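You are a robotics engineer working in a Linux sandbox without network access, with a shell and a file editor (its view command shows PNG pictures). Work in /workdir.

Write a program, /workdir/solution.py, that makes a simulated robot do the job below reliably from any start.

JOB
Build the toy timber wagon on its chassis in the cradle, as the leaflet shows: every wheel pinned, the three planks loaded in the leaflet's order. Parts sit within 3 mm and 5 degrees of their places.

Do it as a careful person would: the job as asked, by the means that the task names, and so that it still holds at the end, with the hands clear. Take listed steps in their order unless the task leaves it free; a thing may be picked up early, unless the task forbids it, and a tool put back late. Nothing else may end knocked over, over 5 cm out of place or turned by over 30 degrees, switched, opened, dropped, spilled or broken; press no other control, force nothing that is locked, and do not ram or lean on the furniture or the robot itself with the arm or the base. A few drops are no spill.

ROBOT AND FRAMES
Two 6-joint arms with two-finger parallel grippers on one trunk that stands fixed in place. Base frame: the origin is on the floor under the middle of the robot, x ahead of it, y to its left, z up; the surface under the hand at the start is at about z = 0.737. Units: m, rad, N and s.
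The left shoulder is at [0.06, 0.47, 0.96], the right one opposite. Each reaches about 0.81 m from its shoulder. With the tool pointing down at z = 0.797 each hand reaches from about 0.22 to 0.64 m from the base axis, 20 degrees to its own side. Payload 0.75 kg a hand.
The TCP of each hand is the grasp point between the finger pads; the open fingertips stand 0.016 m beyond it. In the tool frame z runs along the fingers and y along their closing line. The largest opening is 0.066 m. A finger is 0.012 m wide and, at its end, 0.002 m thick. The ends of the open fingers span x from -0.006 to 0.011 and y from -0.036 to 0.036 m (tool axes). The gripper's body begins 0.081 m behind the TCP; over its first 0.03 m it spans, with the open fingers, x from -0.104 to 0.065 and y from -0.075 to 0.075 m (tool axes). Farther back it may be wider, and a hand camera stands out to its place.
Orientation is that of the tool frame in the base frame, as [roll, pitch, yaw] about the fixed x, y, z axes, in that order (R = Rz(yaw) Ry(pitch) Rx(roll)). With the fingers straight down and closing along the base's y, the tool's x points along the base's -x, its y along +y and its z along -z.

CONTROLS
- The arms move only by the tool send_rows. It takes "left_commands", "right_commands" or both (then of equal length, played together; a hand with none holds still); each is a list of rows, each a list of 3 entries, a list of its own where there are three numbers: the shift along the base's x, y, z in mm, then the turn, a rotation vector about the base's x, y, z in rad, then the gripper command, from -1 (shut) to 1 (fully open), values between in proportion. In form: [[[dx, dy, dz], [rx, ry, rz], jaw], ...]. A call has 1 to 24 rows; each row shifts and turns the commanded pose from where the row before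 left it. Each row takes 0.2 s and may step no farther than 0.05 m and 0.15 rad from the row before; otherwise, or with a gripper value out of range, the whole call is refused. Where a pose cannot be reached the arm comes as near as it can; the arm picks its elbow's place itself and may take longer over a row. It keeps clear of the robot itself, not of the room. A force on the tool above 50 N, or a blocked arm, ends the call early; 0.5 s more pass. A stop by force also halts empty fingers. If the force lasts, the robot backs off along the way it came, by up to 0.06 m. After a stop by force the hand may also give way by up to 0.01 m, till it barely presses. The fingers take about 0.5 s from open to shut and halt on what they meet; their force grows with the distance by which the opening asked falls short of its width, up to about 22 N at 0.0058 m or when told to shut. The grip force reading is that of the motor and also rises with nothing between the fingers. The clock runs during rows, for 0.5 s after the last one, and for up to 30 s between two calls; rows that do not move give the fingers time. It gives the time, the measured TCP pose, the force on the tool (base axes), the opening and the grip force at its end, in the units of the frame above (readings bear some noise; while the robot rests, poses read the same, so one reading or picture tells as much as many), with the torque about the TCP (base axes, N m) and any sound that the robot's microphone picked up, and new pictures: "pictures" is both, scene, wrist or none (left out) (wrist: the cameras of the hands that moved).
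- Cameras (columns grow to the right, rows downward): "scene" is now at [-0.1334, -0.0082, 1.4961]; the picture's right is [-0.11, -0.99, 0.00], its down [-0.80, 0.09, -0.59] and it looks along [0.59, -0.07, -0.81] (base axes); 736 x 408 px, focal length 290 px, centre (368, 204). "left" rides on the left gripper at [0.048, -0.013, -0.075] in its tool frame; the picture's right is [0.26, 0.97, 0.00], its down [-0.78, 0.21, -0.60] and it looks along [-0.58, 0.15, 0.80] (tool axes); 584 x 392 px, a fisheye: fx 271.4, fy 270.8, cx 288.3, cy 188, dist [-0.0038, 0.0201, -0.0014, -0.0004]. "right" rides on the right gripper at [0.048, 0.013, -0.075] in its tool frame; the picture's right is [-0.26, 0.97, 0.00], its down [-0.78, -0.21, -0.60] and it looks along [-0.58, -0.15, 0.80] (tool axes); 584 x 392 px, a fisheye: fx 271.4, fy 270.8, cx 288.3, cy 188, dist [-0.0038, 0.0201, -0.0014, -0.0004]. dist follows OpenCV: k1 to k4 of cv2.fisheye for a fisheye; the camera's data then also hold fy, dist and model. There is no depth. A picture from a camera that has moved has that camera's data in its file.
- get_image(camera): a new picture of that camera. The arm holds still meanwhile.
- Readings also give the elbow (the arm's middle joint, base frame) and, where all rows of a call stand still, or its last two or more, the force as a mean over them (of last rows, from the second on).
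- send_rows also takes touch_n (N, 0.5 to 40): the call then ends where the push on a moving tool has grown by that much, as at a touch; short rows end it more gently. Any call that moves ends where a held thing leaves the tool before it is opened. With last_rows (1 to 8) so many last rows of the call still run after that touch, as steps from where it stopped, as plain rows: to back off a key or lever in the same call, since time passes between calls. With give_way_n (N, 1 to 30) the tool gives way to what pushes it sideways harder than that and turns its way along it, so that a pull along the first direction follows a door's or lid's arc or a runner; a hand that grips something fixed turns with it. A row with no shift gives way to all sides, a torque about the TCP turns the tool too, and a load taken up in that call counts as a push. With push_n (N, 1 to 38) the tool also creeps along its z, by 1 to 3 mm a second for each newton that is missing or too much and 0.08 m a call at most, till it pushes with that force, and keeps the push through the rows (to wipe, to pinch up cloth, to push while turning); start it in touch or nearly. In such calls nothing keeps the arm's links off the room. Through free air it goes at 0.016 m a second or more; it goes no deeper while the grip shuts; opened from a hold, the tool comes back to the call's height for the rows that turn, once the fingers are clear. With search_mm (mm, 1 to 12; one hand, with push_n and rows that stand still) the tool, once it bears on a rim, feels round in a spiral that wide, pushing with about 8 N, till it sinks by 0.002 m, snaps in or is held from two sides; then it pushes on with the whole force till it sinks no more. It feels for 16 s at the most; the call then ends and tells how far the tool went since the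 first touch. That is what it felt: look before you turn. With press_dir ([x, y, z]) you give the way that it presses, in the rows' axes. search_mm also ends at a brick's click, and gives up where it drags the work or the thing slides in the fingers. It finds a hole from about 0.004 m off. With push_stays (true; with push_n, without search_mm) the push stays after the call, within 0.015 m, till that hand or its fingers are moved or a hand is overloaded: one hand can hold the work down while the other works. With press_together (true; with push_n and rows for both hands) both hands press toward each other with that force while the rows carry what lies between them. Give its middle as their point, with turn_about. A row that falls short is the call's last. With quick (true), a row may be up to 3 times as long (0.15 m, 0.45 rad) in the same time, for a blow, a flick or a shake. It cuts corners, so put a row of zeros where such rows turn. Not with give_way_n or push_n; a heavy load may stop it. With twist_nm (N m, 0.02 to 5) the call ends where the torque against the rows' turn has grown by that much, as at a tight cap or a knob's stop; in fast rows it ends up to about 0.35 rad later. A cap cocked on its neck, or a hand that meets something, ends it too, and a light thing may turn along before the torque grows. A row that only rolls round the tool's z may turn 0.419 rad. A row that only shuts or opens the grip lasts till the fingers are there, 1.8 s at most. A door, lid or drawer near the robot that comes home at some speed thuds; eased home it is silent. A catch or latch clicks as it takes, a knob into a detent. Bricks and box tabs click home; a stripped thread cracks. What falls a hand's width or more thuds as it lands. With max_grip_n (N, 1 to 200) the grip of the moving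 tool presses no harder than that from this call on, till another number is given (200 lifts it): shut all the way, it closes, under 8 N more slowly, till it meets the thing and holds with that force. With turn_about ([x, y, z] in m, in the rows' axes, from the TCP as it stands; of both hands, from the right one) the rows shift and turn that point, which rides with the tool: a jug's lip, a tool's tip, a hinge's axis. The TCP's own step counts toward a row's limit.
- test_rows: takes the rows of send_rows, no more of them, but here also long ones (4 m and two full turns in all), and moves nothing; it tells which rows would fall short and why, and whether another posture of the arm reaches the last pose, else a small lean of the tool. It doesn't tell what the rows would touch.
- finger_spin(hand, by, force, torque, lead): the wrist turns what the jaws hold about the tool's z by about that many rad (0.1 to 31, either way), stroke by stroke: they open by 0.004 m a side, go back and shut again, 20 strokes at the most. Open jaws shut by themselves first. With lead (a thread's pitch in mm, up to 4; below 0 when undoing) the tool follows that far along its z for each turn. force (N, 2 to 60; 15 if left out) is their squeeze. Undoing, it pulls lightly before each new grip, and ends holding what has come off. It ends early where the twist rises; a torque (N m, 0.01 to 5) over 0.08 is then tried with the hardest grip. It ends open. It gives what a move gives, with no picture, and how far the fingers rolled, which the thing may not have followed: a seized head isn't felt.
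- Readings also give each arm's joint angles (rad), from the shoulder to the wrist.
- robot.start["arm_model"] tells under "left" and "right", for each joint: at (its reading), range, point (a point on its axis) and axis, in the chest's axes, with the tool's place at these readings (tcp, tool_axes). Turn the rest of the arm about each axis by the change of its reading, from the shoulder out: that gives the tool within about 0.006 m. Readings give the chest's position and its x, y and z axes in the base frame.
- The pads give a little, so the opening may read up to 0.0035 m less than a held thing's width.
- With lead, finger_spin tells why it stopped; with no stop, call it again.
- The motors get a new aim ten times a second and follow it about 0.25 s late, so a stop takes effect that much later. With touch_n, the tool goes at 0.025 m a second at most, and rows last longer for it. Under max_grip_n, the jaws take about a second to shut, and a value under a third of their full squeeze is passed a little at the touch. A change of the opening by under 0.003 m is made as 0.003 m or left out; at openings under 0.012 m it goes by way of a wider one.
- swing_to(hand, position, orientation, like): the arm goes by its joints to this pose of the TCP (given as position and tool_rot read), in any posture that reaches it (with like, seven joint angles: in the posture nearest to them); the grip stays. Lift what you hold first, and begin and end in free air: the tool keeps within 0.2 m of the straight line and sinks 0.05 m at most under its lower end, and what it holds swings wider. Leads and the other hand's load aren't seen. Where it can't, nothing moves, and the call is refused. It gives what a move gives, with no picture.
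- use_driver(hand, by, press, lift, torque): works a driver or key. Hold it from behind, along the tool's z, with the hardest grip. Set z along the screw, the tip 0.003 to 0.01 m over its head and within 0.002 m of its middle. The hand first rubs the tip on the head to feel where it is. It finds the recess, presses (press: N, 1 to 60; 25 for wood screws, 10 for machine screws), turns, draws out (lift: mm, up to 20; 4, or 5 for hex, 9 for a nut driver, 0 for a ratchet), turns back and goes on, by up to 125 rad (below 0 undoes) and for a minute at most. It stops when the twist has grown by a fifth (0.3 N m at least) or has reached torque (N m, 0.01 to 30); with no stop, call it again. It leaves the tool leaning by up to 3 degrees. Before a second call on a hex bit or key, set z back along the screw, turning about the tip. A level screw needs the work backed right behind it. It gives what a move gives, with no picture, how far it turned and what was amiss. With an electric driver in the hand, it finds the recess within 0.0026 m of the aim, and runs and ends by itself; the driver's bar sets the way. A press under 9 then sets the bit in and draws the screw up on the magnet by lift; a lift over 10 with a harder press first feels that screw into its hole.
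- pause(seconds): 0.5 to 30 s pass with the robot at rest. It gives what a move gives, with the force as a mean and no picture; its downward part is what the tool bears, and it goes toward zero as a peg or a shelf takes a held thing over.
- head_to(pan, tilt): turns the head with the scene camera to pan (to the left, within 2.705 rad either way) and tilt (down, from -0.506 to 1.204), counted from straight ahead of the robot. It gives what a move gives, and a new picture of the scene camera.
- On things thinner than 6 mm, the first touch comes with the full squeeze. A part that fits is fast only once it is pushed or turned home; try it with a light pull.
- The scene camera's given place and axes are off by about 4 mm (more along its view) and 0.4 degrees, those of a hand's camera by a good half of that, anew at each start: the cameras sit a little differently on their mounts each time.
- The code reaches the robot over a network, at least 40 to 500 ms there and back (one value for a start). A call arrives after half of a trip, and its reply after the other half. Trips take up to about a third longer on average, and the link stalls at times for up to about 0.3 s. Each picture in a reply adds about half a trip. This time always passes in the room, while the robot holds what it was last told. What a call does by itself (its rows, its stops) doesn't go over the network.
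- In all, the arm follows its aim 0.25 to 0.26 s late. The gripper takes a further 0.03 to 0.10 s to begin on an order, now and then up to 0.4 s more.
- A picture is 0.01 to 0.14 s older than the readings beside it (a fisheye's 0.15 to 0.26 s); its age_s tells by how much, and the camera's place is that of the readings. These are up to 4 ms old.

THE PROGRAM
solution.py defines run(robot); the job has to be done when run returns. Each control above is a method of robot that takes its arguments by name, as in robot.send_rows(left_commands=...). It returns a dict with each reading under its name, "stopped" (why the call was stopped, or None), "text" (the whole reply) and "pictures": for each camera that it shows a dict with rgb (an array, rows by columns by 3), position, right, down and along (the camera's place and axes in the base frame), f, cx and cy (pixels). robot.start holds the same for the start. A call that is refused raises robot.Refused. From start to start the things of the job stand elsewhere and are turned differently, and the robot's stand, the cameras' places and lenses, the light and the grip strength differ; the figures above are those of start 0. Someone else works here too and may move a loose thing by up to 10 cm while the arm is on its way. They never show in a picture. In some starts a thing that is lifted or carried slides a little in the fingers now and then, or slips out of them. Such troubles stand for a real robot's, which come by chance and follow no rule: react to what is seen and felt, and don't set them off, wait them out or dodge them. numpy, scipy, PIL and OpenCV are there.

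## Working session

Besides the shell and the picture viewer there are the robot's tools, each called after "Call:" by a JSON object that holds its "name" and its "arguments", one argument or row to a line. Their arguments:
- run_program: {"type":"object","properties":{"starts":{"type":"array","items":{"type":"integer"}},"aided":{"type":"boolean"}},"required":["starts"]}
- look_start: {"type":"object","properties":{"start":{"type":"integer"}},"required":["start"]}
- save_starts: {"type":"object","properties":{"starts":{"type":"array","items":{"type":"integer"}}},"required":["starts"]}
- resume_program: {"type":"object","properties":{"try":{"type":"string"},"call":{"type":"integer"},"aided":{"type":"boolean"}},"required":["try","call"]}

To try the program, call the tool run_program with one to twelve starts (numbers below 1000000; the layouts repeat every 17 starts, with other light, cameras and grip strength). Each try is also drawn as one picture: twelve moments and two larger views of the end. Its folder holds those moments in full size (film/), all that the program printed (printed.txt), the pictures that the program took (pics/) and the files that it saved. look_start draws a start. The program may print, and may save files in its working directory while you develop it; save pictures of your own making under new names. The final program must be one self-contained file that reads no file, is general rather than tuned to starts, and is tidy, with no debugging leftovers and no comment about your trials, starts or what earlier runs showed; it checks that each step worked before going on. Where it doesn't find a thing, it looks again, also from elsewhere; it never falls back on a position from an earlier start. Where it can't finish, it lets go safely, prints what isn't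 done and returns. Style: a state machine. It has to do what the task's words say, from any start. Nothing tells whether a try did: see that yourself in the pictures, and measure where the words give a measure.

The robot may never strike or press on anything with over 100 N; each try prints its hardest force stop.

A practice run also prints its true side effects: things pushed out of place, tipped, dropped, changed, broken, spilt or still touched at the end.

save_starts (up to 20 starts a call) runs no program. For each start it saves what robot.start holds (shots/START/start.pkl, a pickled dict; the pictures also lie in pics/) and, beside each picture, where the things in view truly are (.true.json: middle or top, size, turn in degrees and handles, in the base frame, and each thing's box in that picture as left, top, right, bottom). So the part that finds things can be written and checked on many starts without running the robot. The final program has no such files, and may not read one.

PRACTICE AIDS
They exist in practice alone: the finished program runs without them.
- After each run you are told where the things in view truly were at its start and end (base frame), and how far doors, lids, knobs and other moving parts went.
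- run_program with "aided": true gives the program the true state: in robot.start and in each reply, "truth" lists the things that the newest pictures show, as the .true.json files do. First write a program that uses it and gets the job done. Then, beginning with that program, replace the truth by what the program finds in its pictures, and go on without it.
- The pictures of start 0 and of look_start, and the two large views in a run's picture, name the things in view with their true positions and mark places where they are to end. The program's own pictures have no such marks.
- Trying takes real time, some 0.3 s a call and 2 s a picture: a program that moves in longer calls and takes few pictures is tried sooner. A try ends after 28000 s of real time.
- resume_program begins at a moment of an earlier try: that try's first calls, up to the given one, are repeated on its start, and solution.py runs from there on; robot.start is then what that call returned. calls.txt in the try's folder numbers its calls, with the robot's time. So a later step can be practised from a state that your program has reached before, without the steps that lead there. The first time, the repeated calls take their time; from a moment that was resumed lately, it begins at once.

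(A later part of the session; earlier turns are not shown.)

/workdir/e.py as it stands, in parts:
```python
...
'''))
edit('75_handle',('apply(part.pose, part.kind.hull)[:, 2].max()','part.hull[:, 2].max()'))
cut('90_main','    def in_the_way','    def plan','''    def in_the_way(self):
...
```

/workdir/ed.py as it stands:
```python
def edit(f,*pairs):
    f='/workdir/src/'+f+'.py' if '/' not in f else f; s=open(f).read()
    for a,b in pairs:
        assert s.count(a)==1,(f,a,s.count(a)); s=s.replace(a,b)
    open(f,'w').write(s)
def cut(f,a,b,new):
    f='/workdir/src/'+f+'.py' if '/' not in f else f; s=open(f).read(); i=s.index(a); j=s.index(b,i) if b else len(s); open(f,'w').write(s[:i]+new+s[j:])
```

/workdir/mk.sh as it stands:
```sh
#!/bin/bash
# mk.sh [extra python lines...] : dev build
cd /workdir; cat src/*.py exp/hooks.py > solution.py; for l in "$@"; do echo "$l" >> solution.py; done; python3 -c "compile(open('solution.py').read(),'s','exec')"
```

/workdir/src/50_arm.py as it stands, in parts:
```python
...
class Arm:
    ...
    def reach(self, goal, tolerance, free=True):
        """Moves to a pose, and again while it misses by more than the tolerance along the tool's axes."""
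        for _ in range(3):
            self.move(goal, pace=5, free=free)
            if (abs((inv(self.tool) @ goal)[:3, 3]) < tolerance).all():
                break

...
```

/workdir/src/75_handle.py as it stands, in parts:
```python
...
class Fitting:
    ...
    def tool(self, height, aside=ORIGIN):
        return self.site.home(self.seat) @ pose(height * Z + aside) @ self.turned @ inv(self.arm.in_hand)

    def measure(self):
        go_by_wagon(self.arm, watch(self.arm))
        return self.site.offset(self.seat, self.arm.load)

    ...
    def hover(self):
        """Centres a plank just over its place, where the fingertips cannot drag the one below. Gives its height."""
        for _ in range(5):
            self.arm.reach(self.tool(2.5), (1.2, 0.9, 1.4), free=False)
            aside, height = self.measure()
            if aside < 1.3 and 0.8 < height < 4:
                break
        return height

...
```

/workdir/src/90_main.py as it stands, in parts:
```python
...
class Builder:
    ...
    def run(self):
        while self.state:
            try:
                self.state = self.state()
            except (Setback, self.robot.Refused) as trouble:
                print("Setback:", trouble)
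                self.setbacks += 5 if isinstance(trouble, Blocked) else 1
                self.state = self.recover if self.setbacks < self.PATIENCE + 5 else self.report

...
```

```bash
cd /workdir; python3 - <<'E'
from ed import *
edit('75_handle',('''        for _ in range(5):
            self.arm.reach(self.tool(2.5), (1.2, 0.9, 1.4), free=False)
            aside, height = self.measure()
            if aside < 1.3 and 0.8 < height < 4:
                break
''','''        for tolerance in np.linspace(0.8, 1.5, 8):
            self.arm.reach(self.tool(3), (0.7, 0.7, 1.2))
            aside, height = self.measure()
            if aside < tolerance and 1 < height < 4.2:
                break
'''))
E
cat src/00_head.py src/67_look.py src/80_board.py
```

```text
"""Builds the toy timber wagon on its chassis.

Lengths are in mm. The work frame is that of the jig board: its origin lies on the board between the
stands of the large wheels, x points to the leaflet, y to the left and z up.
"""
import contextlib
import copy
import functools
import itertools

import cv2
import numpy as np
from scipy.optimize import least_squares
from scipy.spatial.transform import Rotation

RNG = np.random.default_rng(0)
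DEG = np.pi / 180
X, Y, Z = np.eye(3)


# ---------------------------------------------------------------- looking with the hands

def look(arm, *but):
    """Takes a picture with the hand's camera and learns from it where the hand is."""
    view = arm.picture()
    guess = view.pose
    for spreads in (((2.5, 0.7),), ((6, 2), (2.5, 0.7)), ((15, 2), (4, 1))):
        if locate(arm.site, view, arm.tool, spreads, *but).found > 0.55:
            break
        view.pose = guess
    arm.seen_at(view.pose @ inv(arm.mount))
    return view


def look_at(arms, target, distance, lean=0):
    """A view of a point from the hand that gets there best, as a list that is empty if neither does."""
    cost, goal, arm = min([(*viewpoint(arm, target, distance, lean=lean), arm) for arm in arms], key=first)
    if cost == np.inf:
        return []
    arm.jaw = WIDEST
    arm.travel(goal)
    return [look(arm)]


def track_wagon(site, views):
    """Measures how far the wagon has slid along its cradle."""
    wagon, spread = site.wagon(), (4, 0.01, 0.01, 0.01, 0.01, 0.01)
    own, rest = (Fit(views, group, site.scene(*group), pose(), spread).search(100).refine((3, 2))
                 for group in (wagon, site.known(*wagon)))
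    if min(own.count, rest.count) > 50 and min(own.found, rest.found) > 0.55:
        for body in wagon:
            body.pose = pose((own.twist - rest.twist)[0] * X) @ body.pose


def confirm(site, views, part, shift, twist, enough=0.5):
    """Corrects the pose of a part by some views. Tells whether enough of its edges showed in them."""
    tilt = 1 if min(abs(abs(part.pose[2, 2]) - (0, 1))) < 0.004 else 5
    spread = (shift, shift, 0.3 + 0.3 * tilt, tilt, tilt, twist)
    place, fit = settle(site, views, part.kind, part.pose, spread, part)
    if fit.found > enough:
        part.pose = place
    return fit.found > enough


def check_stands(site, views):
    """Tells the planks apart by their colour, and sees how the parts sit in the jig's stands."""
    def tint(part):
        points = apply(part.pose, part.kind.hull * (0.8, 0.5, 1))
        seen = [sample(view.tint, view.pixels(points))[view.shows(view.pixels(points))
                & (cast(view.pose[:3, 3], unit(points - view.pose[:3, 3]), view.hand)[3] < 0)] for view in views]
        return np.median(np.vstack(seen), 0)

    planks = [part for part in site.parts if "plank" in part.name]
    seen, paints = np.array([tint(part) for part in planks]), TINTS[[PAINT[part.kind.paint] for part in planks]]
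    order = max(itertools.permutations(range(len(planks))), key=lambda order: (seen[list(order)] * paints).sum())
    for part, berth in zip(planks, order):
        part.pose = part.kind.berths[berth]
    for part in site.loose():
        if not confirm(site, views, part, 2, 1.5):
            part.lose(part.pose)


def recheck(site, arms, parts):
    """Looks at loose parts again. One that is not where it was counts as lost."""
    while parts:
        target, *parts = parts
        views = look_at(arms, target.pose[:3, 3], 200)
        parts = [part for part in parts
                 if norm((part.pose - target.pose)[:3, 3]) > 150 or not confirm(site, views, part, 4, 4, 0.72)]
        if views and not confirm(site, views, target, 5, 12):
            target.lose(target.pose)


class Search:
    """Looks for the lost parts. What seems to be one is looked at closely from two sides.

    A spot where the fingers closed on nothing is only believed again when the part is nowhere else.
    """

    def __init__(self, site, arms):
        self.site, self.arms, self.examined = site, arms, []

    def examine(self, part, hunch):
        spot = hunch[:3, 3]
        self.examined.append((part.kind, spot))
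        views = sum((look_at(self.arms, spot, 130 + part.kind.half.max(), lean) for lean in (-14, 14)), [])
        sure, place = Finder(self.site, part.kind, views).identify(spot, hunch) if views else (0, None)
        suspect = part.fumbles > 1 and part.searches < 2 and norm(spot - part.last_seen) < 50
        enough = 1 if suspect else 0.65 - 0.05 * max(part.searches - 1, 0)
        if sure > enough and all(norm((place - other.pose)[:3, 3]) > 7 for other in self.site.known()):
            part.pose = place

    def scan(self, views):
        for kind in dict.fromkeys(part.kind for part in self.site.lost()) if views else ():
            for sure, place in Finder(self.site, kind, views).candidates():
                new = all(norm(place[:3, 3] - spot) > 10 for other, spot in self.examined if other is kind)
                if self.site.lost(kind) and new and sure > 0.45:
                    self.examine(self.site.lost(kind)[0], place)

    def tour(self, part):
        """Goes over the whole workplace, outward from where the part was last seen and each time from another side."""
        stops = [x * X + y * Y for x in (-130, 60) for y in range(-455, 456, 130)]
        lean, part.searches = (0, 20, -20)[part.searches % 3], part.searches + 1
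        for stop in [part.last_seen * (1, 1, 0)] + sorted(stops, key=lambda stop: norm(stop - part.last_seen)):
            if part.pose is None:
                self.scan(look_at(self.arms, stop, 260, lean))


# ---------------------------------------------------------------- sliding the jig board
# The arms cannot work on the far end of the chassis unless the board lies close in front of the robot.

def working_place(site):
    """The nearest place for the board at which both arms reach all of it and the bench still carries it."""
    x, y = site.frame[:2, 3]
    farthest = max(apply(site.frame, berth[:3, 3])[0] for part in site.parts for berth in part.kind.berths)
    nearer = max(x - np.clip(x - 110, 435, 470), farthest - 605, 0)
    shift = np.array([-nearer, np.clip(y, 15, 35) - y, 0]) @ site.frame[:3, :3]
    return site.frame @ pose(np.clip(shift, (-150, -160, 0), (0, 160, 0)))


def way_to(site, goal):
    """How far the board's ends are from where they would be at some place."""
    ends = np.outer(BOARD_Y, Y)
    return norm(apply(goal, ends) - apply(site.frame, ends)).max()


def best_handle(arm, motion):
    """The best hold on one of the fixtures on the arm's side of the board, for a motion of the board."""
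    site, holds = arm.site, []
    handles = [(x, 205 * arm.sign, 3, 30) for x in (-126, -100, -74, -30)]
    handles += [(x, PIN_RACK, 11, 26) for x in RACK_X if arm.sign < 0]
    relief = Relief(site.scene())
    for (*tip, width), slant, play in itertools.product(handles, range(-15, 46, 15), (14, 9)):
        grip = Grip(np.array(tip) * site.scale, slanted(slant), Y, width * site.scale, 0)
        cost = (arm.strain(np.array([grip.pose, motion @ grip.pose])).sum() + (slant / 60) ** 2 + 3 / play
                + crowding(relief, arm, grip.pose[None], grip.width + play)[0] + abs(abs(tip[1]) - 205) / 200)
        holds.append(Hold(cost, arm, grip, pose(), grip.width + play))
    return cheapest(holds)


def take_handle(hold):
    """The fingers close softly at first, because a jolt sets the loose pins rolling."""
    arm, tool = hold.arm, hold.grip.pose
    arm.jaw = hold.opening
    arm.travel(backed(tool, 70), alone=False)
    for height in (22, 0):
        look(arm)
        arm.reach(backed(tool, height), (4, 2.5, 2.5), free=height > 0)
    for squeeze in (5, 200):
        arm.grip(0, max_grip_n=squeeze)
    if not -5 < arm.gap - hold.grip.width < 3:
        raise Setback(f"the {arm.side} hand got no hold of the jig")


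def pull(site, arms, motion):
    """Moves both hands with the board, easing it upward so that it cannot jam. Its new place follows from theirs."""
    before = np.array([arm.tool[:3, 3] for arm in arms])
    shares = np.r_[0, ease(int(norm(apply(motion, before) - before).max() / 3) + 4), 1, 1, 1]
    effort = np.r_[0.5, np.ones(len(shares) - 3), 0.5, 0]
    try:
        play({arm: arm.rows(arm.straight([blend(pose(), motion, share) @ arm.tool for share in shares], 50),
                            np.outer(effort, 4 * unit(apply(motion, start) - start) + 2 * Z))
              for arm, start in zip(arms, before)})
    finally:
        after = np.array([arm.tool[:3, 3] for arm in arms])
        yaw = np.cross(unit(before[1] - before[0]), unit(after[1] - after[0]))[2]
        site.frame = site.frame @ pose((after - before).mean(0) * (1, 1, 0)) @ about(before.mean(0), rot(yaw * Z))


def slide_board(site, arms, goal):
    """Takes the board by its fixtures with both hands and slides it over the bench to a place."""
    holds = [best_handle(arm, inv(site.frame) @ goal) for arm in arms]
    if max(hold.cost for hold in holds) == np.inf:
        raise Setback("no hold on the jig is within reach")
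    for arm in arms:
        arm.rest()
    for hold in holds:
        take_handle(hold)
    for _ in range(3):
        if way_to(site, goal) > 7:
            pull(site, arms, inv(site.frame) @ goal)
    for hold in holds:
        let_go(hold.arm, hold.opening)
        look(hold.arm)
```

```bash
cd /workdir; cat src/65_find.py src/60_survey.py
```

```text
# ---------------------------------------------------------------- finding loose parts

class Stain:
    """Where a view shows the paint of a kind of part in front of the known things.

    The bench tints what lies on it, so there every change of colour counts, and bare wood may show none.
    """

    def __init__(self, view, bodies, kind):
        rows, columns = view.tint.shape[:2]
        pixels = np.moveaxis(np.mgrid[0:rows:2, 0:columns:2][::-1], 0, -1) + 0.5
        depth, paint, normal, _ = cast(view.pose[:3, 3], view.rays(pixels.reshape(-1, 2)), bodies + view.hand)
        paint[~view.shows(pixels).ravel()] = PAINT["robot"]
        self.depth, paint, top = (a.reshape(pixels.shape[:2]).repeat(2, 0).repeat(2, 1)
                                  for a in (np.float32(np.minimum(depth, 1e4)), np.uint8(paint), normal[:, 2] > 0.5))
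        self.view, tint = view, view.soft(0.7)
        seen = {p: np.median(tint[top & (paint == p)], 0) for p in np.flatnonzero(np.bincount(paint[top]) > 150)}
        lit = TINTS + seen.get(PAINT["board"], TINTS[PAINT["board"]]) - TINTS[PAINT["board"]]
        behind = np.array([seen.get(p, own) for p, own in enumerate(lit)])
        contrast = self.weighed(lit[PAINT[kind.paint]] - behind)
        telling = (norm(contrast) > 0.15) & np.isin(list(PAINT), ("board", "fixture", "blue"))
        telling[PAINT["bench"]], on_bench = True, norm((tint - behind[PAINT["bench"]]) * TINT_WEIGHT) / 0.55
        around = [near(paint, np.ones((5, 5))) for near in (cv2.erode, cv2.dilate)] + [paint]
        self.telling = np.float32(telling[around].all(0))
        shares = [np.where(p == PAINT["bench"], on_bench, self.share(self.weighed(tint - behind[p]), contrast[p]))
                  for p in around]
        width = int(3.5 * np.median(kind.half) * view.focal[0] / np.percentile(self.depth[paint > PAINT["finger"]], 5))
        narrow = cv2.morphologyEx(np.float32(shares).min(0) * self.telling, cv2.MORPH_TOPHAT, np.ones((width, width)))
        self.like = np.clip(3 * narrow - 0.6, 0, 1)
        if norm(TINTS[PAINT[kind.paint]] - TINTS[PAINT["bench"]]) < 0.2:
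            self.telling *= np.where(paint == PAINT["bench"], 0.3 + 0.7 * self.like, 1)

    @staticmethod
    def weighed(change):
        """A change of tint, with less weight on darkening, which a shadow may cause."""
        return np.concatenate([change[..., :1] * np.where(change[..., :1] > 0, 0.7, 0.25), change[..., 1:]], -1)

    @staticmethod
    def share(change, contrast):
        """How much of the contrast shows in a change of tint. A slight change of brightness alone does not tell."""
        toward, hue = (np.maximum((change[..., i:] * unit(contrast[..., i:])).sum(-1), 0) for i in (0, 1))
        glare = np.maximum(change[..., 0] - 0.1, 0) + (contrast[..., 0] < 0)
        share = np.minimum(toward / np.clip(norm(contrast), 0.2, 0.5), (hue + glare) / 0.14)
        return share * np.clip(5 * toward / (norm(change) + 1e-6) - 1.7, 0, 1)

    def blobs(self, kind):
        """The middles of the stains that are large enough, a little in front of their backdrop."""
        mask = cv2.morphologyEx(np.uint8(self.like > 0.5), cv2.MORPH_OPEN, np.ones((3, 3)))
        scale = self.depth / self.view.focal[0] * (self.depth < 480)
        thick = cv2.distanceTransform(mask, cv2.DIST_L2, 3) * scale
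        count, labels = cv2.connectedComponents(mask)
        areas = np.bincount(labels.ravel(), scale.ravel() ** 2)
        for label in 1 + np.flatnonzero(areas[1:] > 0.3 * np.prod(np.sort(kind.half)[1:])):
            row, column = np.unravel_index((thick * (labels == label)).argmax(), mask.shape)
            if thick[row, column] > 0.4 * kind.half.min():
                ray = self.view.rays(np.array([column, row]))
                yield self.view.pose[:3, 3] + ray * (self.depth[row, column] - 1.5 * kind.half.min())

    def covers(self, points):
        """For each point, whether it shows in a stain (1), beside the stains (-1) or not at all (0)."""
        pixels = self.view.pixels(points)
        shown = self.view.shows(pixels) & (sample(self.depth, pixels) > norm(points - self.view.pose[:3, 3]) - 3)
        return (2 * sample(self.like, pixels) - 1) * sample(self.telling, pixels) * shown


def settle(site, views, kind, place, spread, *but):
    """Fits a part to the views, starting from a pose, with a spread in the work frame's axes."""
    fit = Fit(views, [Part(kind, place)], site.scene(*but), pose(place[:3, 3]), spread, 2.5).search(250).refine((3, 2))
    return fit.motion @ place, fit


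class Finder:
    """Looks for parts of one kind that are not accounted for."""

    def __init__(self, site, kind, views):
        self.site, self.kind = site, kind
        self.stains = [Stain(view, site.scene(), kind) for view in views]
        bench = site.room()[:1]
        self.ground, self.props = Relief([site.jig] + bench, 1, (0,)), Relief(site.known() + bench, 2, (2,))
        self.core = kind.hull[np.linspace(0, len(kind.hull) - 1, 48).astype(int)] * (1 - 1.7 / kind.half)

    def vote(self, spot):
        """How well the views agree that something of the kind's thickness is near a spot, and where."""
        half = self.kind.half.min()
        centres = spot + RNG.normal(0, 0.6 * half, (30, 3))
        covers = np.array([stain.covers(centres[:, None] + 0.5 * half * np.vstack([X, Y, Z, -X, -Y, -Z]))
                           / norm(spot - stain.view.pose[:3, 3]) ** 2 for stain in self.stains])
        votes = covers.sum((0, 2)) / (abs(covers).sum((0, 2)) + 3 / 250 ** 2)
        return votes.max(), centres[votes.argmax()]

    def spots(self):
        votes, spots = [self.vote(spot) for stain in self.stains for spot in stain.blobs(self.kind)], []
        for vote, spot in sorted(votes, key=first, reverse=True):
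            if vote > 0.2 and all(norm(spot - other) > 0.5 * self.kind.half.max() for other in spots):
                spots.append(spot)
        return spots[:10]

    def guesses(self, stains, spot):
        """Poses near a spot that fill the stains, lying or leaning freely. The usual way to lie comes first."""
        seeds = [(turn(Z, yaw) @ rest)[:3, :3] for rest in self.kind.rests for yaw in (0, 90, 180, 270)]
        free = np.repeat(np.arange(len(seeds) + 12) >= len(seeds), 64)
        poses = np.repeat([pose(R=R) for R in [*seeds, *Rotation.create_group("T").as_matrix()]], 64, 0)
        poses[:, :3, 3] = spot - np.einsum("nij,nj->ni", poses[:, :3, :3], RNG.choice(self.core, len(poses)) * 0.7)
        ray = spot - stains[0].view.pose[:3, 3]
        floors = spot[2] - self.ground.above(spot + RNG.normal(0, 10, (len(poses), 3)) * (1, 1, 0))[:, 0]
        poses[:, :3, 3] += np.outer(floors - apply(poses, self.core)[..., 2].min(1), ray / ray[2])
        for step in 0.8 ** np.arange(13):
            jolt = RNG.normal(0, step, (len(poses), 6)) * (np.arange(len(poses)) % 64 > 0)[:, None]
            jolt[:, 3:5] *= free[:, None]
            poses[:, :3, :3] = Rotation.from_rotvec(0.45 * jolt[:, 3:]).as_matrix() @ poses[:, :3, :3]
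            poses[:, :3, 3] += jolt[:, :3] * (2 + self.kind.half.max() / 10)
            gap = self.ground.above(apply(poses, self.core)).min((1, 2)) - 1.7
            poses[:, 2, 3] -= np.where(free, np.minimum(gap, 0), gap)
            best = np.argsort(-self.merit(stains, poses).reshape(-1, 64))[:, :4]
            poses = poses[np.tile(best + np.arange(0, len(poses), 64)[:, None], 16).ravel()]
        merit = self.merit(stains, poses[::64]) - 0.08 * free[::64]
        merit[merit[:4].argmax()] += 0.4
        lodgings = [(self.cover(stains, place[None])[0], place, True) for place in self.lodgings(spot)]
        return sorted([*zip(merit, poses[::64], free[::64]), *sorted(lodgings, key=first)[-1:]], key=first)[::-1]

    def lodgings(self, spot):
        """Poses near a spot in the jig's stands or on the way into a seat."""
        places = self.kind.berths + [self.site.home(seat) @ pose(height * Z) for seat in self.site.empty(self.kind)
                                     for height in np.arange(0, seat.depth, 5)]
        return [place for place in places if norm(place[:3, 3] - spot) < self.kind.half.max() + 15]

    def cover(self, stains, poses):
        covers = np.array([stain.covers(apply(poses, self.core)) for stain in stains])
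        return covers.mean(2).sum(0) / (abs(covers).mean(2).sum(0).max() + 0.1)

    def hover(self, poses):
        """How far a part in these poses would have to fall or topple to rest on something."""
        points = apply(poses, self.core)
        around, gaps = (points - points.mean(1, keepdims=True))[..., :2], self.props.above(points)[..., 0]
        contact = unit(around[np.arange(len(poses)), gaps.argmin(1)])
        return np.where(np.einsum("npi,ni->np", around, contact) < 5, gaps, np.inf).min(1).clip(1.7) - 1.7

    def merit(self, stains, poses):
        """A pose explains the stains the better, the broader the side that it shows within them."""
        rays = unit(poses[:, None, :3, 3] - [stain.view.pose[:3, 3] for stain in stains]) @ poses[:, :3, :3]
        breadth = norm(rays * self.kind.half.min() / self.kind.half).mean(1)
        return self.cover(stains, poses) * np.sqrt(breadth) - 0.015 * self.hover(poses)

    def identify(self, spot, *hunches):
        """How surely a part lies at a spot, from 0 to 1, and its pose."""
        near = spot + RNG.normal(0, 0.2 * self.kind.half.max(), (40, 3)) * (1, 1, 0)
        stains = sorted(self.stains, key=lambda s: -abs(s.covers(near)).mean() / norm(spot - s.view.pose[:3, 3]))[:3]
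        tries = []
        for _, place, free in self.guesses(stains, spot):
            if all(self.kind.apart(place, other) > 4 for other, _ in tries):
                tries.append((place, free))
        tries = tries[:3 + 3 * len(stains)] + [(hunch, True) for hunch in hunches]
        best = max([self.judge(stains, *trial) for trial in tries], key=first)
        return max(best, self.judge(stains, best[1], True), key=first)

    def judge(self, stains, place, free):
        slack = 1 + self.kind.half.min() / 2.5
        spread = (2, 2, 2, 8, 8, 8) if free else (slack, slack, 0.5, 0.1, 0.1, 8)
        place, fit = settle(self.site, [stain.view for stain in stains], self.kind, place, spread)
        sure = fit.found * fit.count / (fit.count + 8) * min(1, 0.75 + 0.5 * self.cover(stains, place[None])[0])
        sure *= min(1, 0.5 + min(map(fit.support, place[:3, :3].T)))
        return sure - np.clip(0.025 * self.hover(place[None])[0], 0.05 * free, 0.3), place

    def candidates(self):
        return sorted(map(self.identify, self.spots()), key=first, reverse=True)


# ---------------------------------------------------------------- finding the jig and calibrating the arms

BOARD_LEVEL, USUAL_SCALE = 749, 0.965


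def rough_site(view):
    """The jig as the scene camera shows it, or None. The blue chassis gives the first guess."""
    base_pose, tint = view.told, view.soft(1.5)
    view.pose = base_pose
    ground = view.on_level(np.moveaxis(np.indices(tint.shape[:2])[::-1], 0, -1), BOARD_LEVEL + 55)
    near = (abs(ground[..., 0] - 520) < 330) & (abs(ground[..., 1]) < 450)
    blue = tint[..., 2] - tint[..., 1]
    count, _, stats, centres = cv2.connectedComponentsWithStats(np.uint8(near & (blue > 0.5 * (blue * near).max())))
    best = None
    for blob in 1 + np.argsort(-stats[1:, cv2.CC_STAT_AREA])[:2]:
        view.pose = base_pose
        middle = view.on_level(centres[blob], BOARD_LEVEL + 55)
        for yaw in range(-24, 25, 8):
            site = Site(pose(middle) @ turn(Z, yaw) @ pose((-18, 0, -55)), USUAL_SCALE)
            view.pose = inv(site.frame) @ base_pose
            for spread in ((12, 8, 15, 0.2, 0.2, 5), (6, 3, 10, 0.2, 0.2, 1)):
                fit = Fit([view], site.known(), site.room(), pose(), spread, 3).search().refine((3, 2))
                view.pose = inv(fit.motion) @ view.pose
            if fit.found > 0.45 and (best is None or fit.score > best[0]):
                best = fit.score, base_pose @ inv(view.pose)
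        if best:
            eye, frame = base_pose[:3, 3], best[1]
            stretch = (BOARD_LEVEL - eye[2]) / (frame[2, 3] - eye[2])
            return Site(level(eye + (frame[:3, 3] - eye) * stretch, heading(frame)), USUAL_SCALE * stretch)
    return None


def heading(T):
    return np.arctan2(T[1, 0], T[0, 0])


def level(point, yaw):
    return pose(point, rot(yaw * Z))


def locate(site, view, pivot, spreads, *but):
    """Corrects the pose of a view by the known things in it."""
    for shift, tilt in spreads:
        fit = Fit([view], site.known(*but), site.room() + [b for b in but if b.pose is not None], pivot,
                  [shift] * 3 + [tilt] * 3).search().refine()
        view.pose = inv(fit.motion) @ view.pose
    return fit


def viewpoint(arm, target, distance, tilt=0, lean=0, roll=0):
    """The cost and the pose of a hand whose camera has the target between the open fingertips."""
    way, scene = target - apply(inv(arm.site.frame), arm.chain.shoulder), arm.site.scene()
    eye, ahead = arm.mount[:3, 3], unit(FINGERTIP - arm.mount[:3, 3])
    changes = np.array(list(itertools.product(range(-40, 80, 5), (1, 0.5, 0), (0, 45, 100))))
    facing = level(target, np.arctan2(way[1], way[0]))
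    poses = np.array([facing @ turn(Y, 180 - tilt - more) @ turn(X, lean * share) @ turn(Z, roll * share)
                      @ pose(-eye - ahead * (distance + back)) for more, share, back in changes])
    room = Relief(scene, 4, (16,)).above(apply(poses, hand_skin(arm.sign, WIDEST))).min((1, 2))
    cost = arm.strain(poses) + (changes[:, 0] / 40) ** 2 + 1 - changes[:, 1] + changes[:, 2] / 50 + ramp(room, 35, 10)
    return cost.min(), poses[cost.argmin()]


def measure_mount(arm, views):
    """Where the camera sits on the hand, from the outline of the fingers."""
    wide = (-3000, 3000)
    backdrop = palm_solids(arm.gap) + box("board", wide, wide, (200, 210)) + box("board", (-300, -290), wide, wide)
    fingers, copies = Body("fingers", finger_solids(arm.gap, "finger"), pose()), [copy.copy(view) for view in views]
    for view in copies:
        view.pose, view.riders = arm.mount, []
    fit = Fit(copies, [fingers], [Body("backdrop", backdrop, pose())], arm.mount, (2, 2, 2, 0.25, 0.25, 0.25), 2)
    return inv(fit.motion) @ arm.mount if fit.search().refine((4, 2, 2)).found > 0.3 else arm.mount


def calibrate(site, arms, sightings, rough):
    """The jig's pose and scale and the joints' offsets that best explain where the hand cameras were seen."""
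    def misses(x):
        out = [(x - guess) / spread]
        for arm, q, camera in sightings:
            seen = level(x[:3], x[3]) @ pose(camera[:3, 3] * x[4], camera[:3, :3]) @ inv(arm.mount)
            told = arm.chain.forward(q + x[5:].reshape(2, 6)[arms.index(arm)])
            out.append(to_twist(inv(told) @ seen) / np.repeat([1.3, 0.3 * DEG], 3))
        return np.concatenate(out)

    guess = np.r_[rough[:3, 3], heading(rough), USUAL_SCALE, np.zeros(12)]
    spread = np.r_[20, 20, 20, 2 * DEG, 0.04, np.tile((0.7, 1, 1.5, 2.5, 2.5, 2.5), 2) * DEG]
    result = least_squares(misses, guess, x_scale=spread, loss="soft_l1", f_scale=2)
    site.set_up(level(result.x[:3], result.x[3]), result.x[4])
    for arm, offsets in zip(arms, result.x[5:].reshape(2, 6)):
        arm.offsets = offsets


def survey(site, arms):
    """Tours the jig with both hand cameras, calibrates on the way, and gives the views."""
    stops = (((-20, 130), 380, -10, 0, 0), ((-120, 50), 290, 5, 20, 30), ((70, 170), 290, 0, -20, -35),
             ((50, 360), 300, -20, 10, 20), ((-110, 330), 300, -25, -15, -25), ((-60, 220), 240, 15, 25, -10))
    sightings, views, rough = [], [], site.frame
    for arm in arms:
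        for (x, y), distance, tilt, lean, roll in stops:
            cost, goal = viewpoint(arm, x * X + y * arm.sign * Y, distance, tilt, lean * arm.sign, roll * arm.sign)
            if cost == np.inf:
                continue
            arm.travel(goal)
            view = arm.picture()
            guess = view.pose
            for first in ((7, 3), (12, 5), (20, 7)):
                view.pose = guess
                fit = locate(site, view, arm.tool, (first, (4, 1.5)))
                if fit.found > 0.5 and fit.count > 60:
                    sightings.append((arm, arm.q, pose(view.pose[:3, 3] / site.scale, view.pose[:3, :3])))
                    views.append(view)
                    calibrate(site, arms, sightings, rough)
                    break
        own = [view for view, sighting in zip(views, sightings) if sighting[0] is arm]
        if len(own) < 3:
            raise Setback(f"the {arm.side} hand's camera did not find the jig")
        arm.mount = measure_mount(arm, own)
    calibrate(site, arms, sightings, rough)
    for view, (_, _, camera) in zip(views, sightings):
        view.pose = pose(camera[:3, 3] * site.scale, camera[:3, :3])
    return views
```

```bash
cd /workdir; python3 - <<'E'
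from ed import *
edit('90_main',('except (Setback, self.robot.Refused) as trouble:','except (Setback, self.robot.Refused, ValueError, cv2.error) as trouble:'))
E
./mk.sh "LIMIT=2600"; (timeout 560 python3 fake.py 6 1 > /tmp/f1.txt 2>&1 &  timeout 560 python3 fake.py 9 2 > /tmp/f2.txt 2>&1; wait); tail -3 /tmp/f1.txt /tmp/f2.txt; tail -n 3 /tmp/f1.txt; tail -n 3 /tmp/f2.txt
```

```text
The wagon is built.
seated 17 calls 634 clock 1382 cpu 204
['6', '1'] FAKE seated 17 board 5.0 231s
The wagon is built.
seated 17 calls 603 clock 1296 cpu 198
['9', '2'] FAKE seated 17 board 5.0 224stail: option used in invalid context -- 3
```

```bash
cd /workdir; rm -rf old/src033; cp -r src old/src033
```

```text
(no output)
```

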